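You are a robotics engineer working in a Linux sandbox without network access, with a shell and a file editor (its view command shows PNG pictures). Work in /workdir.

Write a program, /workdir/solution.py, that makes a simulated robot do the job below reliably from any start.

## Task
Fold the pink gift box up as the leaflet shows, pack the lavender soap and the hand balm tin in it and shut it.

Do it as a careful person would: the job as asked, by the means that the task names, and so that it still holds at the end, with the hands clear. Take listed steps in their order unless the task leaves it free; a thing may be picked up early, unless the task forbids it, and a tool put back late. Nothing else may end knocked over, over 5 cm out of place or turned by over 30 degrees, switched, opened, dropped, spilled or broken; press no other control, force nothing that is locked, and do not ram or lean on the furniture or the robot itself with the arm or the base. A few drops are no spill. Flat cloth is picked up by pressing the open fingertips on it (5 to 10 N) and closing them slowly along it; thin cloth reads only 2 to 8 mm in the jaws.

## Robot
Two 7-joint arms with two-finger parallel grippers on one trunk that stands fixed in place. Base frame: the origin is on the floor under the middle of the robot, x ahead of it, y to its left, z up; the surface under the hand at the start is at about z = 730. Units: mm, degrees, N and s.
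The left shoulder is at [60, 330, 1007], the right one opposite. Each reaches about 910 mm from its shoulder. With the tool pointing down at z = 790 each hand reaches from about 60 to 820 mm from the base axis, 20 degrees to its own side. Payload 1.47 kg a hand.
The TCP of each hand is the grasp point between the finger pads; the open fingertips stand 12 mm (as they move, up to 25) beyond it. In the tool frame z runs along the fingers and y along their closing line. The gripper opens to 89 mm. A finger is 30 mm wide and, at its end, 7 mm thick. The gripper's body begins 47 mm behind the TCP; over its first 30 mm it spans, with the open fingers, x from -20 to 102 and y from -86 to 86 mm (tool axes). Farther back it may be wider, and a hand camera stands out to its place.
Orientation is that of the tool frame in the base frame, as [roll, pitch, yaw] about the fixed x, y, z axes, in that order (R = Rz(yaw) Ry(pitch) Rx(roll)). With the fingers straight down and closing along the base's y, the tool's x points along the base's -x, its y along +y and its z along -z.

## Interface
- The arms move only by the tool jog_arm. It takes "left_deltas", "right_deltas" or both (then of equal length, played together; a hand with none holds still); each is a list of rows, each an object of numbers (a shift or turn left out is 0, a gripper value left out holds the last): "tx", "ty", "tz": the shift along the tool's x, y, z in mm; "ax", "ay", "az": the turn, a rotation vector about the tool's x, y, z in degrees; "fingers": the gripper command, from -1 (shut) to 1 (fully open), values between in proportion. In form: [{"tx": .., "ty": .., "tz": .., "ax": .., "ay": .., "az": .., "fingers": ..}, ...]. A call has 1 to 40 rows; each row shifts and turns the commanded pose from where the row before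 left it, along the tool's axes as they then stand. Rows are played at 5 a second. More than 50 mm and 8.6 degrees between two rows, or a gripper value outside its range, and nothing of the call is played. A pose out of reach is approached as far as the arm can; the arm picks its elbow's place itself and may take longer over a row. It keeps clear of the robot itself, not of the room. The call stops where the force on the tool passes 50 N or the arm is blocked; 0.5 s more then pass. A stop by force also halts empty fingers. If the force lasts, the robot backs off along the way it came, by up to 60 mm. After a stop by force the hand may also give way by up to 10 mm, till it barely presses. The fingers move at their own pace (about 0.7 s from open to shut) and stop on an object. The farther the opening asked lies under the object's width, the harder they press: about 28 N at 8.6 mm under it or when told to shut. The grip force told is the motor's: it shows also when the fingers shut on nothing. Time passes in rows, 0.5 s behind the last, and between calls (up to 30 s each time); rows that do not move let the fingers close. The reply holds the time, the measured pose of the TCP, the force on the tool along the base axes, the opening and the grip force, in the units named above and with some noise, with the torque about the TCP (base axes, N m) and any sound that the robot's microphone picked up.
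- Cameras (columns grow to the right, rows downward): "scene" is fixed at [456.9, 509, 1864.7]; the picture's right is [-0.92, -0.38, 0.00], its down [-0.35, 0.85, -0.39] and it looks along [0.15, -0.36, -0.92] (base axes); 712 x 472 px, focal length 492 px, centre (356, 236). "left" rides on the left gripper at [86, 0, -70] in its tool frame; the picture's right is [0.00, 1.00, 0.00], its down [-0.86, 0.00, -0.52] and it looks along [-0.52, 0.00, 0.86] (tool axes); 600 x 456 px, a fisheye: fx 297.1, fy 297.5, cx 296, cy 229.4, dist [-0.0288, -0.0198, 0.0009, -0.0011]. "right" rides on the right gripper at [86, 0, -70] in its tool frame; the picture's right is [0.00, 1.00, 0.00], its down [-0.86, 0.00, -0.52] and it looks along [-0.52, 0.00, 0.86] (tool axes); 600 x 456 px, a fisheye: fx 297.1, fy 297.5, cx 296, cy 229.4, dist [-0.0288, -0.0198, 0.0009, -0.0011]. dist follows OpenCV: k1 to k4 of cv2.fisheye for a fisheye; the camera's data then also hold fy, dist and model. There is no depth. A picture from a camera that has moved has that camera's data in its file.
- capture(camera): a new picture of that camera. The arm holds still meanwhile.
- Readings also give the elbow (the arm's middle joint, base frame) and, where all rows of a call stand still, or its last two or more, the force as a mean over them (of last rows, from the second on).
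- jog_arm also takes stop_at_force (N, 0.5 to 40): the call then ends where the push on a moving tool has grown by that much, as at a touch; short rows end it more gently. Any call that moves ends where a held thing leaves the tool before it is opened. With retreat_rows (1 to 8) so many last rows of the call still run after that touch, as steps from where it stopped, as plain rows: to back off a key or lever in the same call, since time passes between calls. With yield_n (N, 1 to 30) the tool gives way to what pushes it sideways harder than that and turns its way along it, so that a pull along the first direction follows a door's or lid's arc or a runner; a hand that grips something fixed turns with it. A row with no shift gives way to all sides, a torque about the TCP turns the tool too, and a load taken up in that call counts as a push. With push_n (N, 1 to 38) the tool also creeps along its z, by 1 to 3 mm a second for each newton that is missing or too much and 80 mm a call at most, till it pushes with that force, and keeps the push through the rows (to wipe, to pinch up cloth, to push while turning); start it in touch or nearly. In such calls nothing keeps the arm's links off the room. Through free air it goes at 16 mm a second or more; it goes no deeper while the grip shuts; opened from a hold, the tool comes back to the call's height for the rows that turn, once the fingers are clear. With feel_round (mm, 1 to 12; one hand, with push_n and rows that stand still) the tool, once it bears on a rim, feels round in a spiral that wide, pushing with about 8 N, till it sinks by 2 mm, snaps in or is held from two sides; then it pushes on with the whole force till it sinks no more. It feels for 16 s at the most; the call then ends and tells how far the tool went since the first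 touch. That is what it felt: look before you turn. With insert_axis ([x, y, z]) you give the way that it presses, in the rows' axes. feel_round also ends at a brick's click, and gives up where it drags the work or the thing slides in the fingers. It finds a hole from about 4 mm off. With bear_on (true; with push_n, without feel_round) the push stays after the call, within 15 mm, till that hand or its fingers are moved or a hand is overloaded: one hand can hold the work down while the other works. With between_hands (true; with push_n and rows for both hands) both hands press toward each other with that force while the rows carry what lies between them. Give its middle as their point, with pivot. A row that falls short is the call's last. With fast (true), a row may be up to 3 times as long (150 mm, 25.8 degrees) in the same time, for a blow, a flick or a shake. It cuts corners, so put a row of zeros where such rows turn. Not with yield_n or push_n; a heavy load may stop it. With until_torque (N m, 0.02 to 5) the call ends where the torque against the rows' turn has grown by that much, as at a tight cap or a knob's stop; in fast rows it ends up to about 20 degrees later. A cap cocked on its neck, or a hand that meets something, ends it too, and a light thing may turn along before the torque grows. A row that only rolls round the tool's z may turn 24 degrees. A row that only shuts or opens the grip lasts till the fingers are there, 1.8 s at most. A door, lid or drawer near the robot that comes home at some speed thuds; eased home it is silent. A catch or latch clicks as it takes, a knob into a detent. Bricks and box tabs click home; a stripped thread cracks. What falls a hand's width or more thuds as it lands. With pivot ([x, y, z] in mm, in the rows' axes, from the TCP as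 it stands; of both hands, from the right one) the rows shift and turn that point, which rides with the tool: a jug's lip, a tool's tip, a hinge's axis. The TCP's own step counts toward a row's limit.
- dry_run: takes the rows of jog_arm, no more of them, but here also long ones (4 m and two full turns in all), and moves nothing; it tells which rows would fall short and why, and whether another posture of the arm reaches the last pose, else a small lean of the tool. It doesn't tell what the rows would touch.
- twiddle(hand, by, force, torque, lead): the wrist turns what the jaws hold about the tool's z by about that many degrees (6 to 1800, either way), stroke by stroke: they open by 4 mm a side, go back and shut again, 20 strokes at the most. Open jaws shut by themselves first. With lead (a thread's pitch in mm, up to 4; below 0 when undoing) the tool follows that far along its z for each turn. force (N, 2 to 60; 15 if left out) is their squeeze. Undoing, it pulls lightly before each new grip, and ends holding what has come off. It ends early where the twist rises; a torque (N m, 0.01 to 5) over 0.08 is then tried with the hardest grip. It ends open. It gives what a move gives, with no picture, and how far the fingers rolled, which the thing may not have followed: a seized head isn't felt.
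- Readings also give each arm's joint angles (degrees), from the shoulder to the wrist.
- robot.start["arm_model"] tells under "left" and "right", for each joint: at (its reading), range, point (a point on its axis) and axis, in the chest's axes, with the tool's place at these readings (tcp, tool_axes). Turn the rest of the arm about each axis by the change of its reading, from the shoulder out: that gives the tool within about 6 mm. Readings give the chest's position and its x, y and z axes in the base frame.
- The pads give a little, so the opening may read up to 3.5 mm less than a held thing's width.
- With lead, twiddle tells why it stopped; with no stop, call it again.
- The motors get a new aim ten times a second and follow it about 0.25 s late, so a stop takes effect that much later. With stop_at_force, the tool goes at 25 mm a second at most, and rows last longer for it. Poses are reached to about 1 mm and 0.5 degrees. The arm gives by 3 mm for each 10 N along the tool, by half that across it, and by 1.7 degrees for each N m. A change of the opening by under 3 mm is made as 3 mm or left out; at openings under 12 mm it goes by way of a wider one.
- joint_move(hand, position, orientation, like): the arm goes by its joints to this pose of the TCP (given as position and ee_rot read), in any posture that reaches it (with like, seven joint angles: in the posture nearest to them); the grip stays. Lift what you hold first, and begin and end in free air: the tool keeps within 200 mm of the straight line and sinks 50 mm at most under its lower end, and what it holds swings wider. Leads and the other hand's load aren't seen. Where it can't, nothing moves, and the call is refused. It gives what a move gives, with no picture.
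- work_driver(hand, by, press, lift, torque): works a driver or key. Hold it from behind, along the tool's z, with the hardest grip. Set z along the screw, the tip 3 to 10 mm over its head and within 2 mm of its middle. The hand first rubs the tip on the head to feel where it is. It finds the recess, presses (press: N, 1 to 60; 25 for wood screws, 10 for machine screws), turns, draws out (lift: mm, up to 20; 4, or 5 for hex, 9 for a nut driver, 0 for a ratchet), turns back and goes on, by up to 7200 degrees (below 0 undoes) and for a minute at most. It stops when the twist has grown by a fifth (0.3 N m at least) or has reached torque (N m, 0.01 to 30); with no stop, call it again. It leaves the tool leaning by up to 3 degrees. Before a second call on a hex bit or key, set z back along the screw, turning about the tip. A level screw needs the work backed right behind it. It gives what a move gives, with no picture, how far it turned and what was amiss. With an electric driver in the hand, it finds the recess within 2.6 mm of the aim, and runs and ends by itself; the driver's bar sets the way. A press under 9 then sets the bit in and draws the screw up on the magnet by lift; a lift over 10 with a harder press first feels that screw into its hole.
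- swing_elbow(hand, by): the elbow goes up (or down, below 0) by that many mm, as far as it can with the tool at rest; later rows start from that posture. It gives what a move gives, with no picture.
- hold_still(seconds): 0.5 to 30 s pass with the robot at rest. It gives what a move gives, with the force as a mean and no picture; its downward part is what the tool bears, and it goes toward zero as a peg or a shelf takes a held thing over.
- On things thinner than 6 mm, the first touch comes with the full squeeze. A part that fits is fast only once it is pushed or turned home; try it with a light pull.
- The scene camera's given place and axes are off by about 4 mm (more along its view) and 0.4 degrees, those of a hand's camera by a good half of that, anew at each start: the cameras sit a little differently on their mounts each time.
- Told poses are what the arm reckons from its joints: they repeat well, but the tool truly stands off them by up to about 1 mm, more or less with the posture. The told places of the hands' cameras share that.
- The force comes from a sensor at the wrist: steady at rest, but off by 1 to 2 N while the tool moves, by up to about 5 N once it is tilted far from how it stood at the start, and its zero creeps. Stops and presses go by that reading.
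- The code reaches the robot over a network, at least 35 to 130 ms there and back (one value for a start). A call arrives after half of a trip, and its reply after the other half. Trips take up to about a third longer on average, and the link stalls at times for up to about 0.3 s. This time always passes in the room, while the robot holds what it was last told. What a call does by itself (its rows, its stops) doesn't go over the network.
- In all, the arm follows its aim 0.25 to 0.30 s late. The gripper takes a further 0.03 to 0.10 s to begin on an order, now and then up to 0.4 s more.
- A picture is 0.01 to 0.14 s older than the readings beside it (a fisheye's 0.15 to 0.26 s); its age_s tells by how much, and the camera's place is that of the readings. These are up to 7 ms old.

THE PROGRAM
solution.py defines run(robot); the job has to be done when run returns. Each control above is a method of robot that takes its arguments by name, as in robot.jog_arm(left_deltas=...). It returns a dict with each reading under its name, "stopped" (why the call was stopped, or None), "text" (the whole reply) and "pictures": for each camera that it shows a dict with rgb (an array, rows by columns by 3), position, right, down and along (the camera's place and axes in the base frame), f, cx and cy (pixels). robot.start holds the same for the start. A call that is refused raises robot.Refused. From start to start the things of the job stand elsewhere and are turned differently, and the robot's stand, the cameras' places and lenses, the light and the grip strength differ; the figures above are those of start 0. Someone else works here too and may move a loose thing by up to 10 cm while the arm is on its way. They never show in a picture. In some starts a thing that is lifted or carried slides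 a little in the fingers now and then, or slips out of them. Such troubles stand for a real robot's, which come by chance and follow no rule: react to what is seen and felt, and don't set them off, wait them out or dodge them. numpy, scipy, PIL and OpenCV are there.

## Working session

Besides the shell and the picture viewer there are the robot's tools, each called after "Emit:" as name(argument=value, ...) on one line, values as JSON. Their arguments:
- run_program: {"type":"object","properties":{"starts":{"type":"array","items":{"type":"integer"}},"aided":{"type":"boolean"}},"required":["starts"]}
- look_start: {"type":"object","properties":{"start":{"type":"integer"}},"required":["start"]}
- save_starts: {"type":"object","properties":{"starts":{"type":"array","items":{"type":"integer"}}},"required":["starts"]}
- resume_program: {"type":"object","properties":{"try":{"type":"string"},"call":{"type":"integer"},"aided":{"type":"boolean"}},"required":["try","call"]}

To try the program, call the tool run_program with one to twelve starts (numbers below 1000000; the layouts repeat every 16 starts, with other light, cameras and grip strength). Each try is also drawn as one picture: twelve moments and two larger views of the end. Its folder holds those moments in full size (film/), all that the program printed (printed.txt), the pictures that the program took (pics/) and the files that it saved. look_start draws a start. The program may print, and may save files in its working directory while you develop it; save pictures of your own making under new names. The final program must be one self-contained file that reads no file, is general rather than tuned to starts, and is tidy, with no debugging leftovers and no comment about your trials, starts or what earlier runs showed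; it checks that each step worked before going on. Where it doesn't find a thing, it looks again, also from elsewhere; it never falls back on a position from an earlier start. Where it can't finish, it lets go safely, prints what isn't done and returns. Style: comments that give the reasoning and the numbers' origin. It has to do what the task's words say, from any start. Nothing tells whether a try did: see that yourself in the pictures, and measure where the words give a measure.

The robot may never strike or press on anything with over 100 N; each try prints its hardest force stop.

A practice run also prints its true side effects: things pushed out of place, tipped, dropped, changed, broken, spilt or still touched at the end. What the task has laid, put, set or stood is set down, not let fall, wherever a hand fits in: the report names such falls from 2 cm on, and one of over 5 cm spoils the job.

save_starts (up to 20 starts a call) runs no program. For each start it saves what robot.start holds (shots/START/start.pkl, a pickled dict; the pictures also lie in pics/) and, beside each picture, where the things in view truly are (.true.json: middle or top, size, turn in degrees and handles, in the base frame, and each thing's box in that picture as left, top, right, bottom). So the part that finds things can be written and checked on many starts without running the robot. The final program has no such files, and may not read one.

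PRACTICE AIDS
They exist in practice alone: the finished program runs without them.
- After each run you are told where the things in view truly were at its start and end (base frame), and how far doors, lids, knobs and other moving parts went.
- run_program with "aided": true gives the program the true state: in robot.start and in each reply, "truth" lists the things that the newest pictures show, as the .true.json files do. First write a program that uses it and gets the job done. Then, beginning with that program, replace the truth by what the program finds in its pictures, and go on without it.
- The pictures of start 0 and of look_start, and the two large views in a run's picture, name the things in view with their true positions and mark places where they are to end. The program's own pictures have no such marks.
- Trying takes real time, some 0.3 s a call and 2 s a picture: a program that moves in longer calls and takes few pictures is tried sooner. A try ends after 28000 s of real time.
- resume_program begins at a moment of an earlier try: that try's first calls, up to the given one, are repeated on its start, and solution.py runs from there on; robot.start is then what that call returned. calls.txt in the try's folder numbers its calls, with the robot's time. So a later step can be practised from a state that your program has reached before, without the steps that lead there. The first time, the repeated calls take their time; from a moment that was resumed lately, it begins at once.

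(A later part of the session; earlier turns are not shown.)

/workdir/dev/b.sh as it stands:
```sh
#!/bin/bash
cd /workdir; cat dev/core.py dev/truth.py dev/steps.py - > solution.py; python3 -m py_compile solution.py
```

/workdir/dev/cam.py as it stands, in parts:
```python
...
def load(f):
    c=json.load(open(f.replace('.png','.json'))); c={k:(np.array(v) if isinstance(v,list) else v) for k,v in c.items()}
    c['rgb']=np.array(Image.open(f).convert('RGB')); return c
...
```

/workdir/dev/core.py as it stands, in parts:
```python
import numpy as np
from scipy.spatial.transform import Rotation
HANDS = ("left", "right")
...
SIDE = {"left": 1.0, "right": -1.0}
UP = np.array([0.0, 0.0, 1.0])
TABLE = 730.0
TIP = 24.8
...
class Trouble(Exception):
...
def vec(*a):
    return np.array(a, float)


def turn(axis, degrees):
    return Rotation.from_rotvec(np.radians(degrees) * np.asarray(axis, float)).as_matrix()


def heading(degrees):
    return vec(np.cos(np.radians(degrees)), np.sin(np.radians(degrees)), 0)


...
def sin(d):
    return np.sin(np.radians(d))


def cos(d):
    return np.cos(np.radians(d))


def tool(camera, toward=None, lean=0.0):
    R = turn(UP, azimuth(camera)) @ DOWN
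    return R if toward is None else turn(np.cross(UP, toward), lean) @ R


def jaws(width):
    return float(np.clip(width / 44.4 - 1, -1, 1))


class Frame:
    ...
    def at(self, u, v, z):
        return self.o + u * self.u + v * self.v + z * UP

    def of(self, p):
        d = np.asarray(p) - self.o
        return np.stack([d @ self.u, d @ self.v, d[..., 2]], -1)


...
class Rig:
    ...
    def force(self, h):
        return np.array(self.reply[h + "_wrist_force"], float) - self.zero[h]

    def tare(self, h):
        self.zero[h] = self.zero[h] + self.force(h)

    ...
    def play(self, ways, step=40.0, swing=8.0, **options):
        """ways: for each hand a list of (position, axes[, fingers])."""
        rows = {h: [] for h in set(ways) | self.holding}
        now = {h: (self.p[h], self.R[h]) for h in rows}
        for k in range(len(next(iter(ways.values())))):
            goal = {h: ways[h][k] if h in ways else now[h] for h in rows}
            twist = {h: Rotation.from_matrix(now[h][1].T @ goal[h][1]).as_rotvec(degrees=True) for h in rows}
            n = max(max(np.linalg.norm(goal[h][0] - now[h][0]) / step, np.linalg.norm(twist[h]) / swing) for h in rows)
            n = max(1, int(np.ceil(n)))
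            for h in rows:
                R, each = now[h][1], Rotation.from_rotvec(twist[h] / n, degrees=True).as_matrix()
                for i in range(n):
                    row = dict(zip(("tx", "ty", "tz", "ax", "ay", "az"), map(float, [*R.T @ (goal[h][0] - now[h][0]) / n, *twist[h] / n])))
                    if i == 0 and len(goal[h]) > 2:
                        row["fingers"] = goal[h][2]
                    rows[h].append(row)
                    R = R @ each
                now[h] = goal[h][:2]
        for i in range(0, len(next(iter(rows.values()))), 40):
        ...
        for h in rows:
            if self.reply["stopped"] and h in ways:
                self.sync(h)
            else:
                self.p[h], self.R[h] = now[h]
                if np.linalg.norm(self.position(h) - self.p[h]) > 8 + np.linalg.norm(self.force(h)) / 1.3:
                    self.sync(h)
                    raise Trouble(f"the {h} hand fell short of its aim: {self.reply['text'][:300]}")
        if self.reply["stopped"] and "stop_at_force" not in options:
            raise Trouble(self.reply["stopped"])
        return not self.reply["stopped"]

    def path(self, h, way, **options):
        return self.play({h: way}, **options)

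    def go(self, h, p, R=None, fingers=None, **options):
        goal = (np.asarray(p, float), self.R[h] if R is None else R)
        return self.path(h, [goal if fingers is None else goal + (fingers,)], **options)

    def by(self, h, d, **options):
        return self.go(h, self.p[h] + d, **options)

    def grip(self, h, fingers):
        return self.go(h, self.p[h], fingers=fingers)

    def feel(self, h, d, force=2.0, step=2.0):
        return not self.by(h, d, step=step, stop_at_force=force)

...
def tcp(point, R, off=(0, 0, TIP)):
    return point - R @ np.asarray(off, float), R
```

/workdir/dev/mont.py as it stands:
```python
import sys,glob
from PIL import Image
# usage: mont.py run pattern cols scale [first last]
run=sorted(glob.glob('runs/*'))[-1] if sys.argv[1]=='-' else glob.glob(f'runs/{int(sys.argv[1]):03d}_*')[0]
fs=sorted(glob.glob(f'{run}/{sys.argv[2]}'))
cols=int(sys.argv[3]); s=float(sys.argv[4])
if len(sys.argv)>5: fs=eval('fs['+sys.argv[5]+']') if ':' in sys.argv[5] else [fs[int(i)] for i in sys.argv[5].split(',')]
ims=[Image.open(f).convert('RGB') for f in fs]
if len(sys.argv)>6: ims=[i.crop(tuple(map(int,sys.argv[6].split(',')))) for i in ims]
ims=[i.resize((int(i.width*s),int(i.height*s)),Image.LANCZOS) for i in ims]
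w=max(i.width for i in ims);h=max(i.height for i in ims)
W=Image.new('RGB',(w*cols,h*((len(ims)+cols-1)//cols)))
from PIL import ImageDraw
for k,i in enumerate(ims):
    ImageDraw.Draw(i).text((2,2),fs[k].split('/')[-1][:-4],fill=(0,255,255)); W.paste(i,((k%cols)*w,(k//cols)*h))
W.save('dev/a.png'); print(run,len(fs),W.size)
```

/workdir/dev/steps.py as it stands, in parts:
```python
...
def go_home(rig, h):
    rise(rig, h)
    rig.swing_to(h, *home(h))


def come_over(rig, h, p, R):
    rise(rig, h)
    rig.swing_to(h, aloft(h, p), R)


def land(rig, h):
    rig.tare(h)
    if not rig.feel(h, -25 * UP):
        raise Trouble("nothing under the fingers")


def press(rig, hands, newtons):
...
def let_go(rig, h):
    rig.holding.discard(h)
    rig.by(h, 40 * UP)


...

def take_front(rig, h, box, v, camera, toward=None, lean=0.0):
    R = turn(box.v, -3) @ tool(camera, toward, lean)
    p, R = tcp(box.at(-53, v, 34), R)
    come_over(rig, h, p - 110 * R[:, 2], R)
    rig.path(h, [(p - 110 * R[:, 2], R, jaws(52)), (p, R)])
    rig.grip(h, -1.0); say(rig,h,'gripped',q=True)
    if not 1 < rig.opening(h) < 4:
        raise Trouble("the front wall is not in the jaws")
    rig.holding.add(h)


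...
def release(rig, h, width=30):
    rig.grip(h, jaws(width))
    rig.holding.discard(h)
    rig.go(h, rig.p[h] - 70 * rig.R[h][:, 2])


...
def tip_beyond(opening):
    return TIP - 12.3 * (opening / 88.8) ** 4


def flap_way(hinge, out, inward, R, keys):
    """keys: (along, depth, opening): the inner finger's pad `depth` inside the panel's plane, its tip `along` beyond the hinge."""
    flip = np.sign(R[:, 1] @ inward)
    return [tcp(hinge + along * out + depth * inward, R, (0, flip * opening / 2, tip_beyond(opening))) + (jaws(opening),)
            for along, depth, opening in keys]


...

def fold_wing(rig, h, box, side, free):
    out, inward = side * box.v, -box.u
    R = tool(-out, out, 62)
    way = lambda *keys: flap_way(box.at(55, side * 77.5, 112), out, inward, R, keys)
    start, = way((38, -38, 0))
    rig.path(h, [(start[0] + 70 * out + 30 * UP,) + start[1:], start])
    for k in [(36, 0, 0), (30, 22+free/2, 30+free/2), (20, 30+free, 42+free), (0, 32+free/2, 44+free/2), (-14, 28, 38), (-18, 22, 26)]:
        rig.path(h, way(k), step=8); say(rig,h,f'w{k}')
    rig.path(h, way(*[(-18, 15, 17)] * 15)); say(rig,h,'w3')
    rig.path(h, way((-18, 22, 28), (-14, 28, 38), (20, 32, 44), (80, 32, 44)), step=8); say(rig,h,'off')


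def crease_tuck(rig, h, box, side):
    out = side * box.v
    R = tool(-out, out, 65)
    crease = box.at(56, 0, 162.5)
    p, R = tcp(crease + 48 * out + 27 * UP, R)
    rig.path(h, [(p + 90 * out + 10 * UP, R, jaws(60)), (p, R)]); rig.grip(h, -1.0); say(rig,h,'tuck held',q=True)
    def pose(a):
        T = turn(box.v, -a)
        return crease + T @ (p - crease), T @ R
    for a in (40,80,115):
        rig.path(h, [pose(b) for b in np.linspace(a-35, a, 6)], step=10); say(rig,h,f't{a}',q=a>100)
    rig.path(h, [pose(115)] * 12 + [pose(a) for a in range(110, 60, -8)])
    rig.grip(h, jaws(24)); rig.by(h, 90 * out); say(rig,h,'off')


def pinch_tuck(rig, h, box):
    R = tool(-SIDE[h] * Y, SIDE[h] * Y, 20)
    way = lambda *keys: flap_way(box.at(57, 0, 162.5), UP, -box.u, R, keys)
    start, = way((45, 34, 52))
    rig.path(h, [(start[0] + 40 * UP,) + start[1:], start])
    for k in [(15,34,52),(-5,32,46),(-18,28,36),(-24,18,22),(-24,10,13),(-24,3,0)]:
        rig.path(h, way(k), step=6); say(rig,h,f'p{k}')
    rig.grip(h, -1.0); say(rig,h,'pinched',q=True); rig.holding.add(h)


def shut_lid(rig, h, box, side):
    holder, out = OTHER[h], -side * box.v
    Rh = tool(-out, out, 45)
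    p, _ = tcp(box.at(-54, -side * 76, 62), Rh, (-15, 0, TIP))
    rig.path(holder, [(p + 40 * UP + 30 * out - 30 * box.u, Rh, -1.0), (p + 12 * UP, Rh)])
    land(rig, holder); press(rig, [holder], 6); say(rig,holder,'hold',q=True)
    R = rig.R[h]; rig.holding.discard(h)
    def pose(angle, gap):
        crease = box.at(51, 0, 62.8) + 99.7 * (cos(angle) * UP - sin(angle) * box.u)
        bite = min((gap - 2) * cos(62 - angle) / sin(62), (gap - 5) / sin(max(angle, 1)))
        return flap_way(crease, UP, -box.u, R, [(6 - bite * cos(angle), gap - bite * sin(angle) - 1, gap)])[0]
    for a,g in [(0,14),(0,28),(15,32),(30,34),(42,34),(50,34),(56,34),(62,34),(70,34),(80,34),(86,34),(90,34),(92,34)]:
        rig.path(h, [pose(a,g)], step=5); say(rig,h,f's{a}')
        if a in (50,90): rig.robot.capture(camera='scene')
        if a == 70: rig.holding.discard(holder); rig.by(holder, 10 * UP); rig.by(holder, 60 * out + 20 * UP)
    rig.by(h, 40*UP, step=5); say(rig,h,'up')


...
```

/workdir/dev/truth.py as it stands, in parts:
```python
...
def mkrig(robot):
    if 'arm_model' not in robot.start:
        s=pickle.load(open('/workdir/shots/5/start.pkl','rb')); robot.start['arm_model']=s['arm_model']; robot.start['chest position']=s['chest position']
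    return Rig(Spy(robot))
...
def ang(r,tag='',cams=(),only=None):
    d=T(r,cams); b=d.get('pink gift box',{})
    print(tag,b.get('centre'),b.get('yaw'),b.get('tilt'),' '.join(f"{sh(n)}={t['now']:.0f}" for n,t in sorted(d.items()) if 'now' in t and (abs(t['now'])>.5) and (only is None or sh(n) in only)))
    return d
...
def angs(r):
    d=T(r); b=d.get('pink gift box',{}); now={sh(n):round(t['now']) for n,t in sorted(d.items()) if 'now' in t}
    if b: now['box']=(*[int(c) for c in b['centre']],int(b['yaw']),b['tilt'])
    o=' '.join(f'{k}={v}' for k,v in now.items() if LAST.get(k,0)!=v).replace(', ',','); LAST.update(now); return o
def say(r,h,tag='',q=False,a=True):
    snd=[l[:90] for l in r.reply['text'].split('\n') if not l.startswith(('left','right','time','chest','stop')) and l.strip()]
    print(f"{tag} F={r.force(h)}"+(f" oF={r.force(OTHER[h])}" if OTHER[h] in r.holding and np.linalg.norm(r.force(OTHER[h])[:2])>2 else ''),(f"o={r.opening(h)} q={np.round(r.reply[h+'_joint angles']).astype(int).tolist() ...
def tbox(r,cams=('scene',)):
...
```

```bash
cd /workdir
python3 -c "
import json
d=json.load(open('shots/5/pics/000_scene.true.json'))
for t in d['things']:
    if 'soap' in t['name'] or 'tin' in t['name'] or 'inside' in t['name']: print(t)"
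python3 - <<'E'
s=open('dev/core.py').read()
s=s.replace('''        now = {h: (self.p[h], self.R[h]) for h in rows}
''','''        now, leg = {h: (self.p[h], self.R[h]) for h in rows}, []
''').replace('''            n = max(1, int(np.ceil(n)))
''','''            n = max(1, int(np.ceil(n)))
            leg += [k] * n
''').replace('''        if self.reply["stopped"] and "stop_at_force" not in options:
            raise Trouble(self.reply["stopped"])
        return not self.reply["stopped"]
''','''        why = self.reply["stopped"]
        if why and "held thing left" in why:
            done = leg[min(i + int(re.search(r"\\d+", why).group()) - 1, len(leg) - 1)]
            return self.play({h: way[done:] for h, way in ways.items()}, step, swing, **options)
        if why and "stop_at_force" not in options:
            raise Trouble(why)
        return not why
''').replace("import numpy as np","import re\n\nimport numpy as np",1)
open('dev/core.py','w').write(s)
s=open('dev/steps.py').read()
s=s.replace('''def take_front(rig, h, box, v, camera, toward=None, lean=0.0):
    R = turn(box.v, -3) @ tool(camera, toward, lean)
    p, R = tcp(box.at(-53, v, 34), R)''','''def take_front(rig, h, box, v, camera, toward=None, lean=0.0, tilt=2.0):
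    R = turn(box.v, -tilt) @ tool(camera, toward, lean)
    p, R = tcp(box.at(-51 - 0.6 * tilt, v, 34), R)''')
i=s.index('def fold_wing'); j=s.index('def crease_tuck')
s=s[:i]+'''def fold_wing(rig, h, box, side):
    out, inward = side * box.v, -box.u
    R = tool(-out, out, 62)
    way = lambda *keys: flap_way(box.at(52, side * 77.5, 112), out, inward, R, keys)
    start, = way((38, -30, 0))
    rig.path(h, [(start[0] + 70 * out + 30 * UP,) + start[1:], start])
    rig.path(h, way((38, 0, 0), (32, 24, 32), (20, 38, 48), (0, 36, 46), (-14, 28, 38), (-19, 19, 24)), step=8); say(rig,h,'w2')
    rig.path(h, way(*[(-21, 10, 12.5)] * 18)); say(rig,h,'w3')
    rig.path(h, way((-19, 20, 26), (-14, 30, 40), (20, 34, 46), (80, 34, 46)), step=8); say(rig,h,'off')


def press_tab(rig, h, box, side):
    out = side * box.v
    R = tool(-out, out, 15)
    rig.path(h, [tcp(box.at(-8, side * 130, 200), R) + (-1.0,), tcp(box.at(-8, side * 76, 100), R), tcp(box.at(-8, side * 76, 76), R)])
    land(rig, h)
    press(rig, [h], 14); say(rig,h,'pressed')
    let_go(rig, h)
    rig.by(h, 80 * out)


def pick(rig, h, centre, along, width):
    R = tool(along, along, 10)
    p, R = tcp(vec(*centre[:2], TABLE + 9.5), R, (0, 0, tip_beyond(width)))
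    come_over(rig, h, p, R)
    rig.path(h, [(p + 80 * UP, R, jaws(width + 26)), (p + 2 * UP, R)])
    rig.go(h, p, fingers=jaws(width + 8))
    rig.grip(h, jaws(width - 5)); say(rig,h,'picked',q=True)


def pack(rig, h, box, v, width):
    R = tool(-box.u, -box.u, 10)
    p, R = tcp(box.at(1, v, 1.6 + 9.5), R, (0, 0, tip_beyond(width)))
    rig.tare(h)
    rig.by(h, 130 * UP); say(rig,h,'lifted')
    rig.path(h, [(p + 120 * UP - 25 * box.u + 150 * SIDE[h] * Y, R), (p + 110 * UP - 15 * box.u, R), (p + 50 * UP, R), (p + 10 * UP, R)], step=25)
    rig.feel(h, -13 * UP); say(rig,h,f'down {rig.p[h]-p}',q=True)
    rig.by(h, 0.8 * UP - 2 * np.sign(v) * box.v, fingers=jaws(width + 7)); rig.grip(h, jaws(width + 7)); say(rig,h,'let go')
    rig.path(h, [(rig.p[h] + 50 * UP, R), (p + 110 * UP - 15 * box.u, R), (p + 120 * UP - 25 * box.u + 200 * SIDE[h] * Y, R)], step=25)


'''+s[j:]
s=s.replace("crease = box.at(56, 0, 162.5)","crease = box.at(51, 0, 162.5)").replace("flap_way(box.at(57, 0, 162.5)","flap_way(box.at(52, 0, 162.5)")
s=s.replace("; say(rig,h,f't{a}',q=a>100)","; a>100 and say(rig,h,f't{a}',q=True)").replace("; say(rig,h,f'p{k}')","")
s=s.replace("        if a in (50,90): rig.robot.capture(camera='scene')\n","        if abs(rig.force(h)[2])>15: break\n")
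open('dev/steps.py','w').write(s)
E
cat > dev/m1.py <<'E'
EDGE=395
def run(robot):
    r=mkrig(robot); A,B='left','right'
    box=tbox(r)
    for h,s in ((A,-1),(B,1)): press_tab(r,h,box,s); go_home(r,h)
    box=tbox(r)
    pick(r,A,vec(601,408,0),heading(7),46); pack(r,A,box,-27,46)
    box=tbox(r)
    pick(r,B,vec(499,-480,0),X,45); pack(r,B,box,30,45)
    box=tbox(r); print('MARK',r.reply['time'])
    take_front(r,B,box,25,-box.v,box.v,45,0)
    come_over(r,A,box.at(51,-200,0),tool(box.v,-box.v,62))
    crease_tuck(r,A,box,-1)
    fold_wing(r,A,box,-1)
    release(r,B)
    take_front(r,A,box,-25,box.v,-box.v,45,0)
    come_over(r,B,box.at(51,200,0),tool(-box.v,box.v,62))
    fold_wing(r,B,box,1)
    r.by(B,120*UP)
    pinch_tuck(r,B,box)
    release(r,A); print('MARK',r.reply['time'])
    shut_lid(r,B,box,1)
    go_home(r,A); go_home(r,B); ang(r,'end',['scene'])
E
dev/b.sh < dev/m1.py
```

```text
{'name': 'lavender soap', 'centre': [601.0, 408.0, 739.0], 'size': [72.0, 46.0, 19.0], 'yaw': 7.0, 'tilt': 0, 'foot_top_z': [730.0, 749.0], 'box': [325, 194, 362, 212]}
{'name': 'pink gift box inside', 'top': [572.0, 11.0, 732.0], 'size': [132.0, 76.0], 'yaw': -86.0}
{'name': 'hand balm tin', 'centre': [562.0, -248.0, 739.0], 'size': [45.0, 45.0, 18.0], 'yaw': -109.0, 'tilt': 0, 'foot_top_z': [730.0, 748.0], 'box': [369, 407, 408, 446]}
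```

Emit:
resume_program(try="030_start5", call=180, aided=true)

```text
start 5: the program crashed; ended at 497 s after 90 calls; force stops 0; side effects: gift box front is still touched; gift box lid is still touched; gift box flap is still touched; picture: runs/033_start5/film.png
truly, at the start (base frame, mm): pink gift box middle [568.0, 11.0, 731.0], turned -86.0 degrees; lavender soap middle [601.0, 408.0, 739.0], turned 7.0 degrees; pink gift box inside top [572.0, 11.0, 732.0], turned -86.0 degrees; hand balm tin middle [562.0, -248.0, 739.0], turned -109.0 degrees; pink gift box right front ear middle [496.0, -100.0, 731.0], turned to -0.0 degrees (shut 90.0, open 0.0); pink gift box right inner wall middle [581.0, -172.0, 731.0], turned to -0.0 degrees (shut 90.0, open 0.0); pink gift box right wall top middle [579.0, -139.0, 731.0], turned to -0.0 degrees (shut 90.0, open 0.0); pink gift box right outer wall middle [577.0, -106.0, 731.0], turned to -0.0 degrees (shut 90.0, open 0.0); pink gift box front wall middle [487.0, 5.0, 731.0], turned to 0.0 degrees (shut 90.0, open 0.0); pink gift box right back ear middle [656.0, -89.0, 731.0], turned to 0.0 degrees (shut 90.0, open 0.0); pink gift box left front ear middle [481.0, 111.0, 731.0], turned to -0.0 degrees (shut 90.0, open 0.0); pink gift box back wall middle [650.0, 16.0, 731.0], turned to -0.0 degrees (shut 90.0, open 0.0); pink gift box right lid wing middle [739.0, -78.0, 731.0], turned to 0.0 degrees (shut 90.0, open 0.0); pink gift box left outer wall middle [560.0, 128.0, 731.0], turned to -0.0 degrees (shut 90.0, open 0.0)
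truly, at the end (base frame, mm): pink gift box middle [527.0, 44.0, 753.0], turned 91.0 degrees; lavender soap middle [523.0, 29.0, 760.0], turned 0.0 degrees; pink gift box inside top [523.0, 44.0, 754.0], turned 91.0 degrees; hand balm tin middle [521.0, -14.0, 748.0], turned -100.0 degrees; pink gift box tuck flap middle [476.0, 8.0, 883.0], turned to 172.0 degrees (shut 90.0, open 0.0); pink gift box lid middle [473.0, 14.0, 861.0], turned to 0.6 degrees (shut 90.0, open 0.0); pink gift box right front ear middle [554.0, 118.0, 803.0], turned to 89.5 degrees (shut 90.0, open 0.0); pink gift box right wall top middle [526.0, 109.0, 835.0], turned to 87.7 degrees (shut 90.0, open 0.0); pink gift box right inner wall middle [526.0, 114.0, 805.0], turned to 91.6 degrees (shut 90.0, open 0.0); pink gift box right outer wall middle [526.0, 119.0, 806.0], turned to 89.6 degrees (shut 90.0, open 0.0); pink gift box front wall middle [578.0, 37.0, 783.0], turned to 90.7 degrees (shut 90.0, open 0.0); pink gift box left lid wing middle [498.0, -61.0, 842.0], turned to 89.7 degrees (shut 90.0, open 0.0); pink gift box right lid wing middle [493.0, 95.0, 885.0], turned to 72.6 degrees (shut 90.0, open 0.0); pink gift box back wall middle [475.0, 35.0, 783.0], turned to 87.8 degrees (shut 90.0, open 0.0); pink gift box left wall top middle [529.0, -53.0, 791.0], turned to 89.0 degrees (shut 90.0, open 0.0); pink gift box left front ear middle [558.0, -43.0, 760.0], turned to 89.5 degrees (shut 90.0, open 0.0)
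truly, parts that move: pink gift box right front ear turns from 90 (shut) to 0 (open) degrees: -0 at the start, -0 to 90 on the way, 89.5 at the end; pink gift box right inner wall turns from 90 (shut) to 0 (open) degrees: -0 at the start, -0 to 102.2 on the way, 91.6 at the end; pink gift box right wall top turns from 90 (shut) to 0 (open) degrees: -0 at the start, -0 to 87.7 on the way, 87.7 at the end; pink gift box right outer wall turns from 90 (shut) to 0 (open) degrees: -0 at the start, -0 to 90.4 on the way, 89.6 at the end; pink gift box front wall turns from 90 (shut) to 0 (open) degrees: 0 at the start, 0 to 91.2 on the way, 90.7 at the end; pink gift box right back ear turns from 90 (shut) to 0 (open) degrees: 0 at the start, 0 to 90 on the way, 89.4 at the end; pink gift box left front ear turns from 90 (shut) to 0 (open) degrees: -0 at the start, -0 to 90 on the way, 89.5 at the end; pink gift box back wall turns from 90 (shut) to 0 (open) degrees: -0 at the start, -0 to 90.3 on the way, 87.8 at the end
=2.1 q=[5, 35, 15, 110, 62, 39, -125]  fw=90 lfe=90 rfe=90 box=(520,0,731,90,0)
tuck held F=[-0.5  0.   0.4] o=2.1 q=[3, 5, 7, 135, 80, 65, -135]  
t115 F=[-0.9  0.2  3.6] o=2.1 q=[-4, 51, 7, 98, 73, 106, -36]  bw=89 lbe=89 lid=1 tf=115
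off F=[-0.7  0.   0.5]   bw=90 lid=0
w2 F=[-0.3  0.8  0.4]   lbe=90 lid=-2 rlw=141 tf=62 box=(520,0,731,91,0)
w3 F=[-0.2  0.1  0.4]   lbe=89 rbe=89 rlw=159
off F=[-0.4 -0.1  0.3]   lid=-1 rlw=90 box=(520,0,731,90,0)
gripped F=[-0.6  0.6  0.8] o=2.1 q=[5, 35, 15, 110, 63, 39, -125]  box=(520,-1,731,90,0)
w2 F=[ 0.6  0.7 -0.1]   llw=142 lid=-2 box=(520,0,731,90,0)
w3 F=[ 0.4  0.6 -0.2]   llw=158 lid=-1
off F=[ 0.2  1.3 -0.3]   bw=89 llw=90 box=(520,-1,731,90,0)
pinched F=[-1.3 -0.1 -0.1] o=5.9 q=[7, 10, 27, 124, 20, 38, -72]  lid=1 rfe=89 tf=172
MARK 494.7
Traceback (most recent call last):
  File "solution.py", line 554, in run
    shut_lid(r,B,box,1)
    ~~~~~~~~^^^^^^^^^^^
  File "solution.py", line 490, in shut_lid
    land(rig, holder); press(rig, [holder], 6); say(rig,holder,'hold',q=True)
    ~~~~^^^^^^^^^^^^^
  File "solution.py", line 275, in land
    if not rig.feel(h, -25 * UP):
           ~~~~~~~~^^^^^^^^^^^^^
  File "solution.py", line 190, in feel
    return not self.by(h, d, step=step, stop_at_force=force)
               ~~~~~~~^^^^^^^^^^^^^^^^^^^^^^^^^^^^^^^^^^^^^^
  File "solution.py", line 184, in by
    return self.go(h, self.p[h] + d, **options)
           ~~~~~~~^^^^^^^^^^^^^^^^^^^^^^^^^^^^^
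  File "solution.py", line 181, in go
    return self.path(h, [goal if fingers is None else goal + (fingers,)], **options)
           ~~~~~~~~~^^^^^^^^^^^^^^^^^^^^^^^^^^^^^^^^^^^^^^^^^^^^^^^^^^^^^^^^^^^^^^^^
  File "solution.py", line 177, in path
    return self.play({h: way}, **options)
           ~~~~~~~~~^^^^^^^^^^^^^^^^^^^^^
  File "solution.py", line 167, in play
    raise Trouble(f"the {h} hand fell short of its aim: {self.reply['text'][:300]}")
<run_path>.Trouble: the right hand fell short of its aim: time: 497.0
left_position: [576.6, 83.7, 839.3]
left_ee_rot: [-178.9, -45.4, -90.0]
left_wrist_force: [-1.2, -1.4, 0.1]
left_wrist_torque: [0.02, 0.08, -0.05]
left_opening: 2.1
left_grip_force: 25.1
left_joint angles: [0.9, 26.5, 13.5, 113.1, 58.8, 45.7, -121.7]
left_elbow: [235.8, 314.9, 1246.9]
ri
```

```bash
cd /workdir && head -16 runs/033_start5/printed.txt | cut -c1-200; tail -9 runs/033_start5/calls.txt | tr '\n' ';'
```

```text
   SND 340.1 ['heard: click'] ['stopped', 'text', 'time', 'heard', 'truth', 'pictures']
pressed F=[-0.6  0.3 13.1]   bw=90 fw=88 liw=95 lwt=84 lid=-1 rbe=90 rfe=90 riw=92 rlw=1 row=90 rwt=88 tf=1 box=(524,0,731,90,0)
   SND 355.0 ['heard: click'] ['stopped', 'text', 'time', 'heard', 'stopped in row 8 (right hand)', 'truth', 'pictures']
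pressed F=[-1.2 -0.1 13.2]   fw=89 lbe=90 lfe=90 liw=91 low=90 lwt=88 box=(522,2,731,91,0)
picked F=[ 0.2 -0.1  0.1] o=45.8 q=[-2, 38, -7, 97, 5, 55, -4]  rfe=89 box=(519,1,731,90,0)
lifted F=[-0.2  0.2 -1. ]   lfe=89
down [0.5 1.4 0.4] F=[-0.1  0.2  0.3] o=45.8 q=[26, 37, 6, 98, 2, 53, 30] stopped in row 7 (left hand): the force on the tool changed  
let go F=[0.  0.1 0. ]   
picked F=[-0.2 -0.1 -0.1] o=44.8 q=[-6, 25, -12, 120, 3, 45, -20]  
lifted F=[ 0.   0.2 -0.8]   
down [-0.1 -0.4  0.3] F=[-0.2 -0.1  0.1] o=44.8 q=[26, 37, 6, 99, 2, 53, 30] stopped in row 7 (right hand): the force on the tool changed 
let go F=[-0.1  0.3  0. ]   box=(519,0,731,90,0)
MARK 407.6
gripped F=[-0.1  0.6  0.2] o=2.1 q=[5, 35, 15, 110, 62, 39, -125]  fw=90 lfe=90 rfe=90 box=(520,0,731,90,0)
tuck held F=[-0.5  0.   0.4] o=2.1 q=[3, 5, 7, 135, 80, 65, -135]  
t115 F=[-0.9  0.2  3.6] o=2.1 q=[-4, 51, 7, 98, 73, 106, -36]  bw=89 lbe=89 lid=1 tf=115
262 483.2 s jog_arm;263 484.2 s jog_arm;264 485.8 s jog_arm;265 491.3 s jog_arm;266 492.1 s jog_arm;267 493.2 s jog_arm;268 494.7 s jog_arm;269 496.1 s jog_arm;270 497.0 s jog_arm;
```

```bash
cd /workdir
python3 dev/mont.py - 'film/*' 3 0.8 9:12 ; sed -n '/def release/,/^$/p' dev/steps.py
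```

```text
runs/033_start5 3 (1536, 320)
def release(rig, h, width=30):
    rig.grip(h, jaws(width))
    rig.holding.discard(h)
    rig.go(h, rig.p[h] - 70 * rig.R[h][:, 2])
```

View /workdir/dev/a.png

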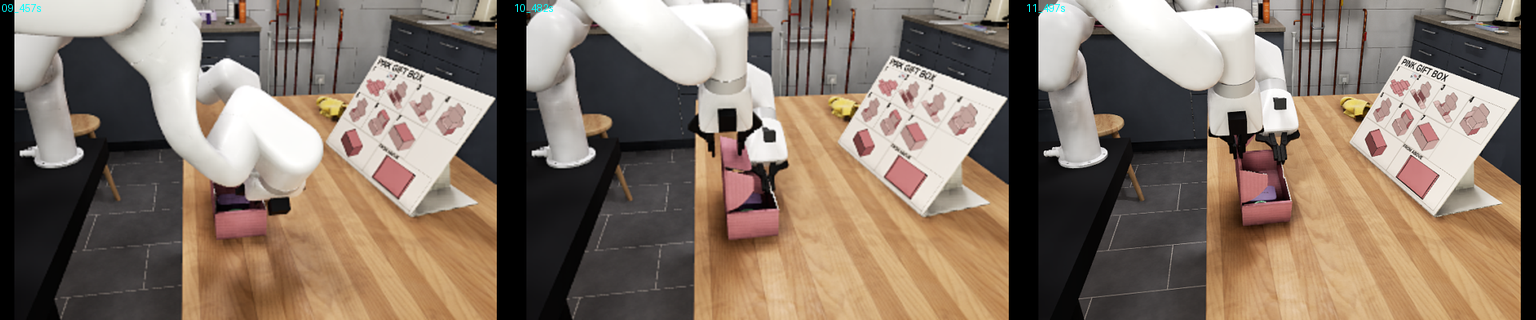

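```bash
cd /workdir && cat > dev/m1.py <<'E'
EDGE=395
def run(robot):
    r=mkrig(robot); A,B='left','right'
    r.holding.update(HANDS)
    box=tbox(r); say(r,A,'start',q=True)
    r.grip(A,jaws(30)); say(r,A,'opened',q=True); r.holding.discard(A)
    for i in range(3):
        r.go(A, r.p[A] - 24 * r.R[A][:, 2]); say(r,A,'back',q=True)
    shut_lid(r,B,box,1)
    go_home(r,A); go_home(r,B); ang(r,'end',['scene'])
E
dev/b.sh < dev/m1.py
```

```text
(no output)
```

Emit:
resume_program(try="033_start5", call=266, aided=true)

```text
start 5: the program crashed; ended at 499 s after 7 calls; force stops 0; side effects: gift box front is still touched; gift box lid is still touched; gift box flap is still touched; picture: runs/034_start5/film.png
truly, at the start (base frame, mm): pink gift box middle [568.0, 11.0, 731.0], turned -86.0 degrees; lavender soap middle [601.0, 408.0, 739.0], turned 7.0 degrees; pink gift box inside top [572.0, 11.0, 732.0], turned -86.0 degrees; hand balm tin middle [562.0, -248.0, 739.0], turned -109.0 degrees; pink gift box right front ear middle [496.0, -100.0, 731.0], turned to -0.0 degrees (shut 90.0, open 0.0); pink gift box right inner wall middle [581.0, -172.0, 731.0], turned to -0.0 degrees (shut 90.0, open 0.0); pink gift box right wall top middle [579.0, -139.0, 731.0], turned to -0.0 degrees (shut 90.0, open 0.0); pink gift box right outer wall middle [577.0, -106.0, 731.0], turned to -0.0 degrees (shut 90.0, open 0.0); pink gift box front wall middle [487.0, 5.0, 731.0], turned to 0.0 degrees (shut 90.0, open 0.0); pink gift box right back ear middle [656.0, -89.0, 731.0], turned to 0.0 degrees (shut 90.0, open 0.0); pink gift box left front ear middle [481.0, 111.0, 731.0], turned to -0.0 degrees (shut 90.0, open 0.0);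 pink gift box back wall middle [650.0, 16.0, 731.0], turned to -0.0 degrees (shut 90.0, open 0.0); pink gift box right lid wing middle [739.0, -78.0, 731.0], turned to 0.0 degrees (shut 90.0, open 0.0); pink gift box left outer wall middle [560.0, 128.0, 731.0], turned to -0.0 degrees (shut 90.0, open 0.0)
truly, at the end (base frame, mm): pink gift box middle [526.0, 38.0, 752.0], turned 91.0 degrees; lavender soap middle [525.0, 23.0, 759.0], turned -3.0 degrees; pink gift box inside top [522.0, 38.0, 753.0], turned 91.0 degrees; hand balm tin middle [518.0, -21.0, 747.0], turned -100.0 degrees; pink gift box tuck flap middle [477.0, 5.0, 882.0], turned to 172.0 degrees (shut 90.0, open 0.0); pink gift box lid middle [473.0, 10.0, 860.0], turned to 0.6 degrees (shut 90.0, open 0.0); pink gift box right front ear middle [553.0, 113.0, 800.0], turned to 89.5 degrees (shut 90.0, open 0.0); pink gift box right wall top middle [525.0, 104.0, 832.0], turned to 87.8 degrees (shut 90.0, open 0.0); pink gift box right inner wall middle [524.0, 109.0, 802.0], turned to 91.5 degrees (shut 90.0, open 0.0); pink gift box right outer wall middle [524.0, 114.0, 803.0], turned to 89.6 degrees (shut 90.0, open 0.0); pink gift box front wall middle [576.0, 32.0, 782.0], turned to 91.0 degrees (shut 90.0, open 0.0); pink gift box left lid wing middle [497.0, -65.0, 842.0], turned to 89.7 degrees (shut 90.0, open 0.0); pink gift box right lid wing middle [494.0, 92.0, 882.0], turned to 72.6 degrees (shut 90.0, open 0.0); pink gift box back wall middle [474.0, 30.0, 782.0], turned to 88.7 degrees (shut 90.0, open 0.0); pink gift box left wall top middle [527.0, -58.0, 792.0], turned to 88.9 degrees (shut 90.0, open 0.0); pink gift box left back ear middle [498.0, -51.0, 760.0], turned to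 89.4 degrees (shut 90.0, open 0.0)
truly, parts that move: pink gift box right front ear turns from 90 (shut) to 0 (open) degrees: -0 at the start, -0 to 90 on the way, 89.5 at the end; pink gift box right inner wall turns from 90 (shut) to 0 (open) degrees: -0 at the start, -0 to 102.2 on the way, 91.5 at the end; pink gift box right wall top turns from 90 (shut) to 0 (open) degrees: -0 at the start, -0 to 87.8 on the way, 87.8 at the end; pink gift box right outer wall turns from 90 (shut) to 0 (open) degrees: -0 at the start, -0 to 90.4 on the way, 89.6 at the end; pink gift box front wall turns from 90 (shut) to 0 (open) degrees: 0 at the start, 0 to 91.1 on the way, 91 at the end; pink gift box right back ear turns from 90 (shut) to 0 (open) degrees: 0 at the start, 0 to 90 on the way, 89.4 at the end; pink gift box left front ear turns from 90 (shut) to 0 (open) degrees: -0 at the start, -0 to 90 on the way, 89.4 at the end; pink gift box back wall turns from 90 (shut) to 0 (open) degrees: -0 at the start, -0 to 90.3 on the way, 88.7 at the end
start F=[1.6 0.3 0.3] o=2.1 q=[5, 35, 15, 110, 62, 40, -125]  bw=89 fw=90 lfe=90 llw=90 lid=1 rbe=89 rfe=89 riw=92 rlw=90 row=90 rwt=88 tf=172 box=(520,-1,731,90,0)
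opened F=[ 1.2  0.3 -1.1] o=29.7 q=[5, 35, 15, 110, 62, 39, -125]  lfe=89 rlw=91 box=(519,0,732,91,0)
back F=[ 3.4 -2.1 -5.1] oF=[-2.8  0.2  7.9] o=29.0 q=[4, 32, 14, 112, 61, 41, -125]  lwt=88 lid=0 rlw=76 box=(521,14,738,91,5)
back F=[ 2.3 -3.3 -1.7] oF=[-1.3  4.8 11.9] o=29.0 q=[2, 29, 14, 113, 60, 44, -124]  bw=90 rlw=60 box=(521,26,744,92,9)
back F=[ -0.1 -10.9  -4.8] oF=[-0.6  8.7 14.6] o=30.1 q=[1, 27, 13, 114, 59, 46, -123]  lid=4 rlw=54 box=(522,39,752,93,13)
Traceback (most recent call last):
  File "solution.py", line 541, in run
    shut_lid(r,B,box,1)
    ~~~~~~~~^^^^^^^^^^^
  File "solution.py", line 490, in shut_lid
    land(rig, holder); press(rig, [holder], 6); say(rig,holder,'hold',q=True)
    ~~~~^^^^^^^^^^^^^
  File "solution.py", line 275, in land
    if not rig.feel(h, -25 * UP):
           ~~~~~~~~^^^^^^^^^^^^^
  File "solution.py", line 190, in feel
    return not self.by(h, d, step=step, stop_at_force=force)
               ~~~~~~~^^^^^^^^^^^^^^^^^^^^^^^^^^^^^^^^^^^^^^
  File "solution.py", line 184, in by
    return self.go(h, self.p[h] + d, **options)
           ~~~~~~~^^^^^^^^^^^^^^^^^^^^^^^^^^^^^
  File "solution.py", line 181, in go
    return self.path(h, [goal if fingers is None else goal + (fingers,)], **options)
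           ~~~~~~~~~^^^^^^^^^^^^^^^^^^^^^^^^^^^^^^^^^^^^^^^^^^^^^^^^^^^^^^^^^^^^^^^^
  File "solution.py", line 177, in path
    return self.play({h: way}, **options)
           ~~~~~~~~~^^^^^^^^^^^^^^^^^^^^^
  File "solution.py", line 167, in play
    raise Trouble(f"the {h} hand fell short of its aim: {self.reply['text'][:300]}")
<run_path>.Trouble: the right hand fell short of its aim: time: 498.8
left_position: [574.7, 82.1, 835.8]
left_ee_rot: [-179.0, -45.2, -90.1]
left_wrist_force: [0.4, 0.1, 0.0]
left_wrist_torque: [0.02, 0.02, -0.09]
left_opening: 2.1
left_grip_force: 25.0
left_joint angles: [1.1, 26.7, 13.5, 113.3, 58.8, 45.3, -121.9]
left_elbow: [237.0, 313.9, 1246.2]
righ
```

```bash
cd /workdir
python3 - <<'E'
s=open('dev/steps.py').read()
s=s.replace('''def release(rig, h, width=30):
    rig.grip(h, jaws(width))
    rig.holding.discard(h)
    rig.go(h, rig.p[h] - 70 * rig.R[h][:, 2])
''','''def release(rig, h, box):
    tip, R = rig.p[h] + TIP * rig.R[h][:, 2], rig.R[h]
    rig.grip(h, jaws(14))
    rig.holding.discard(h)
    away = turn(box.v, -8) @ R
    rig.path(h, [tcp(tip - 2 * box.u, away), tcp(tip - 4 * box.u - 70 * R[:, 2], away), tcp(tip - 40 * box.u - 85 * R[:, 2], away)], step=20)
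''')
open('dev/steps.py','w').write(s)
E
cat > dev/m1.py <<'E'
EDGE=395
def run(robot):
    r=mkrig(robot); A,B='left','right'
    r.holding.update(HANDS)
    box=tbox(r); angs(r)
    release(r,A,box); say(r,A,'released')
    shut_lid(r,B,box,1)
    go_home(r,A); go_home(r,B); ang(r,'end',['scene'])
E
dev/b.sh < dev/m1.py
```

```text
(no output)
```

Emit:
resume_program(try="033_start5", call=266, aided=true)

```text
start 5: the program ran to its end; ended at 530 s after 29 calls; force stops 0; side effects: none; picture: runs/035_start5/film.png
truly, at the start (base frame, mm): pink gift box middle [568.0, 11.0, 731.0], turned -86.0 degrees; lavender soap middle [601.0, 408.0, 739.0], turned 7.0 degrees; pink gift box inside top [572.0, 11.0, 732.0], turned -86.0 degrees; hand balm tin middle [562.0, -248.0, 739.0], turned -109.0 degrees; pink gift box right front ear middle [496.0, -100.0, 731.0], turned to -0.0 degrees (shut 90.0, open 0.0); pink gift box right inner wall middle [581.0, -172.0, 731.0], turned to -0.0 degrees (shut 90.0, open 0.0); pink gift box right wall top middle [579.0, -139.0, 731.0], turned to -0.0 degrees (shut 90.0, open 0.0); pink gift box right outer wall middle [577.0, -106.0, 731.0], turned to -0.0 degrees (shut 90.0, open 0.0); pink gift box front wall middle [487.0, 5.0, 731.0], turned to 0.0 degrees (shut 90.0, open 0.0); pink gift box right back ear middle [656.0, -89.0, 731.0], turned to 0.0 degrees (shut 90.0, open 0.0); pink gift box left front ear middle [481.0, 111.0, 731.0], turned to -0.0 degrees (shut 90.0, open 0.0); pink gift box back wall middle [650.0, 16.0, 731.0], turned to -0.0 degrees (shut 90.0, open 0.0); pink gift box right lid wing middle [739.0, -78.0, 731.0], turned to 0.0 degrees (shut 90.0, open 0.0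); pink gift box left outer wall middle [560.0, 128.0, 731.0], turned to -0.0 degrees (shut 90.0, open 0.0)
truly, at the end (base frame, mm): pink gift box middle [516.0, -4.0, 731.0], turned 93.0 degrees; lavender soap middle [512.0, 31.0, 741.0], turned 3.0 degrees; pink gift box inside top [512.0, -4.0, 732.0], turned 93.0 degrees; hand balm tin middle [514.0, -34.0, 741.0], turned -106.0 degrees; pink gift box left wall top middle [521.0, -87.0, 793.0], turned to 88.0 degrees (shut 90.0, open 0.0); pink gift box right wall top middle [512.0, 80.0, 793.0], turned to 87.6 degrees (shut 90.0, open 0.0); pink gift box left lid wing middle [526.0, -81.0, 796.0], turned to 90.0 degrees (shut 90.0, open 0.0); pink gift box right lid wing middle [518.0, 74.0, 796.0], turned to 90.4 degrees (shut 90.0, open 0.0); pink gift box left back ear middle [493.0, -89.0, 760.0], turned to 89.5 degrees (shut 90.0, open 0.0); pink gift box left outer wall middle [521.0, -90.0, 762.0], turned to 89.6 degrees (shut 90.0, open 0.0); pink gift box left inner wall middle [521.0, -84.0, 763.0], turned to 91.3 degrees (shut 90.0, open 0.0); pink gift box right outer wall middle [511.0, 82.0, 762.0], turned to 89.6 degrees (shut 90.0, open 0.0); pink gift box right inner wall middle [512.0, 77.0, 763.0], turned to 91.7 degrees (shut 90.0, open 0.0); pink gift box left front ear middle [550.0, -86.0, 761.0], turned to 89.4 degrees (shut 90.0, open 0.0); pink gift box right front ear middle [540.0, 81.0, 761.0], turned to 89.4 degrees (shut 90.0, open 0.0); pink gift box lid middle [511.0, -4.0, 816.0], turned to 61.2 degrees (shut 90.0, open 0.0)
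truly, parts that move: pink gift box right front ear turns from 90 (shut) to 0 (open) degrees: -0 at the start, -0 to 89.5 on the way, 89.4 at the end; pink gift box right inner wall turns from 90 (shut) to 0 (open) degrees: -0 at the start, -0 to 91.7 on the way, 91.7 at the end; pink gift box right wall top turns from 90 (shut) to 0 (open) degrees: -0 at the start, -0 to 87.6 on the way, 87.6 at the end; pink gift box right outer wall turns from 90 (shut) to 0 (open) degrees: -0 at the start, -0 to 89.6 on the way, 89.6 at the end; pink gift box front wall turns from 90 (shut) to 0 (open) degrees: 0 at the start, 0 to 89.9 on the way, 89.5 at the end; pink gift box right back ear turns from 90 (shut) to 0 (open) degrees: 0 at the start, 0 to 0 on the way, 0 at the end; pink gift box left front ear turns from 90 (shut) to 0 (open) degrees: -0 at the start, -0 to 89.5 on the way, 89.4 at the end; pink gift box back wall turns from 90 (shut) to 0 (open) degrees: -0 at the start, -0 to 91.2 on the way, 91 at the end
released F=[0.3 0.3 0.5]   bw=90 lbe=90 box=(519,-1,731,90,0)
hold F=[0.3 0.4 4.8] o=0.0 q=[1, 29, 14, 113, 59, 44, -123]  fw=89 box=(518,-1,731,90,0)
s0 F=[0.1 0.2 0.8]   fw=90 tf=113
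s0 F=[ 0.3  0.1 -0.1]   lid=2 tf=118
s15 F=[-0.7 -0.8  0.9]   bw=91 low=90 lid=13 rfe=90 tf=117
s30 F=[-0.3  0.1  1.8]   lid=29 tf=118
s42 F=[-0.1  0.4  1.6]   lid=40 tf=119
s50 F=[ 0.1 -0.9  1.9]   lid=48
s56 F=[-0.5 -0.6  1. ]   lid=54 tf=118
s62 F=[-0.4 -0.2  1.2]   lid=60 tf=116 box=(520,-2,731,91,0)
s70 F=[-1.3 -0.7  3.3]   lid=66 rfe=89 tf=117 box=(521,-3,731,92,0)
s80 F=[0.2 0.8 2.3]   lfe=89 lid=78 tf=107 box=(520,-3,731,94,0)
s86 F=[ 0.1 -0.4  0.7]   lid=86 tf=103 box=(519,-3,731,94,0)
s90 F=[0.4 0.1 0.9]   fw=89 lid=90
s92 F=[1.8 0.2 2. ]   fw=90 lid=92 tf=102 box=(518,-3,731,93,0)
up F=[ 0.   0.1 -0.2]   lid=61 tf=106 box=(516,-4,731,93,0)
end [516.0, -4.0, 731.0] 93.0 0 lbe=90 lfe=89 liw=91 llw=90 low=90 lwt=88 lid=61 rfe=89 riw=92 rlw=90 rwt=88 tf=106
```

```bash
cd /workdir
tail -1 runs/035_start5/calls.txt
cat > dev/m1.py <<'E'
EDGE=395
def run(robot):
    r=mkrig(robot); h='right'
    box=tbox(r); angs(r)
    R=tool(-box.v,box.v,0)
    at=lambda a: tcp(box.at(51,0,64)+90*(cos(a)*UP-sin(a)*box.u),R)
    come_over(r,h,*at(50))
    r.path(h,[at(45)+(-1.0,)]+[at(a) for a in range(50,89,4)],step=8); say(r,h,'down')
    land(r,h); say(r,h,'landed')
    for n in (5,10,16):
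        press(r,[h],n); r.path(h,[(r.p[h],r.R[h])]*5); say(r,h,f'press{n} {box.of(r.tip(h))}')
    r.holding.clear(); r.by(h,60*UP,step=5); say(r,h,'up')
    go_home(r,h); ang(r,'end',['scene'])
E
dev/b.sh < dev/m1.py
```

```text
295 530.4 s capture
```

Emit:
resume_program(try="035_start5", call=295, aided=true)

```text
start 5: the program ran to its end; ended at 562 s after 23 calls; force stops 0; side effects: none; picture: runs/036_start5/film.png
truly, at the start (base frame, mm): pink gift box middle [568.0, 11.0, 731.0], turned -86.0 degrees; lavender soap middle [601.0, 408.0, 739.0], turned 7.0 degrees; pink gift box inside top [572.0, 11.0, 732.0], turned -86.0 degrees; hand balm tin middle [562.0, -248.0, 739.0], turned -109.0 degrees; pink gift box right front ear middle [496.0, -100.0, 731.0], turned to -0.0 degrees (shut 90.0, open 0.0); pink gift box right inner wall middle [581.0, -172.0, 731.0], turned to -0.0 degrees (shut 90.0, open 0.0); pink gift box right wall top middle [579.0, -139.0, 731.0], turned to -0.0 degrees (shut 90.0, open 0.0); pink gift box right outer wall middle [577.0, -106.0, 731.0], turned to -0.0 degrees (shut 90.0, open 0.0); pink gift box front wall middle [487.0, 5.0, 731.0], turned to 0.0 degrees (shut 90.0, open 0.0); pink gift box right back ear middle [656.0, -89.0, 731.0], turned to 0.0 degrees (shut 90.0, open 0.0); pink gift box left front ear middle [481.0, 111.0, 731.0], turned to -0.0 degrees (shut 90.0, open 0.0); pink gift box back wall middle [650.0, 16.0, 731.0], turned to -0.0 degrees (shut 90.0, open 0.0); pink gift box right lid wing middle [739.0, -78.0, 731.0], turned to 0.0 degrees (shut 90.0, open 0.0); pink gift box left outer wall middle [560.0, 128.0, 731.0], turned to -0.0 degrees (shut 90.0,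 open 0.0)
truly, at the end (base frame, mm): pink gift box middle [514.0, -5.0, 731.0], turned 93.0 degrees; lavender soap middle [510.0, 30.0, 741.0], turned 3.0 degrees; pink gift box inside top [510.0, -5.0, 732.0], turned 93.0 degrees; hand balm tin middle [512.0, -35.0, 741.0], turned -106.0 degrees; pink gift box left wall top middle [518.0, -89.0, 793.0], turned to 88.0 degrees (shut 90.0, open 0.0); pink gift box right wall top middle [510.0, 79.0, 793.0], turned to 87.6 degrees (shut 90.0, open 0.0); pink gift box left lid wing middle [524.0, -82.0, 790.0], turned to 90.0 degrees (shut 90.0, open 0.0); pink gift box right lid wing middle [516.0, 72.0, 790.0], turned to 90.4 degrees (shut 90.0, open 0.0); pink gift box left back ear middle [490.0, -90.0, 760.0], turned to 89.5 degrees (shut 90.0, open 0.0); pink gift box left outer wall middle [518.0, -91.0, 762.0], turned to 89.6 degrees (shut 90.0, open 0.0); pink gift box left inner wall middle [518.0, -86.0, 763.0], turned to 91.3 degrees (shut 90.0, open 0.0); pink gift box right inner wall middle [510.0, 76.0, 763.0], turned to 91.7 degrees (shut 90.0, open 0.0); pink gift box left front ear middle [547.0, -87.0, 761.0], turned to 89.4 degrees (shut 90.0, open 0.0); pink gift box right front ear middle [539.0, 80.0, 761.0], turned to 89.4 degrees (shut 90.0, open 0.0); pink gift box lid middle [511.0, -5.0, 811.0], turned to 67.1 degrees (shut 90.0, open 0.0); pink gift box tuck flap middle [560.0, -3.0, 802.0], turned to 105.0 degrees (shut 90.0, open 0.0)
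truly, parts that move: pink gift box right front ear turns from 90 (shut) to 0 (open) degrees: -0 at the start, -0 to 89.5 on the way, 89.4 at the end; pink gift box right inner wall turns from 90 (shut) to 0 (open) degrees: -0 at the start, -0 to 91.7 on the way, 91.7 at the end; pink gift box right wall top turns from 90 (shut) to 0 (open) degrees: -0 at the start, -0 to 87.6 on the way, 87.6 at the end; pink gift box right outer wall turns from 90 (shut) to 0 (open) degrees: -0 at the start, -0 to -0 on the way, -0 at the end; pink gift box front wall turns from 90 (shut) to 0 (open) degrees: 0 at the start, 0 to 89.9 on the way, 89.4 at the end; pink gift box right back ear turns from 90 (shut) to 0 (open) degrees: 0 at the start, 0 to 0 on the way, 0 at the end; pink gift box left front ear turns from 90 (shut) to 0 (open) degrees: -0 at the start, -0 to 89.5 on the way, 89.4 at the end; pink gift box back wall turns from 90 (shut) to 0 (open) degrees: -0 at the start, -0 to 91.3 on the way, 91.2 at the end
down F=[ 0.3 -0.2  0.4]   bw=91 fw=90 lid=84 tf=103
landed F=[0.2 0.3 0.2]  stopped in row 8 (right hand): the force on the tool changed fw=89 lfe=90 lid=92 tf=102
press5 [-38.4  -1.3  58.8] F=[0.5 0.5 3.7]   lfe=89
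press10 [-38.5  -1.3  58.6] F=[0.2 0.  8.7]   
press16 [-38.5  -1.4  58.5] F=[-1.  -0.8 15.6]   
up F=[ 0.1  0.1 -0.7]   lid=67 tf=105 box=(514,-5,731,93,0)
end [514.0, -5.0, 731.0] 93.0 0 lbe=90 lfe=89 liw=91 llw=90 low=90 lwt=88 lid=67 rfe=89 riw=92 rlw=90 rwt=88 tf=105
```

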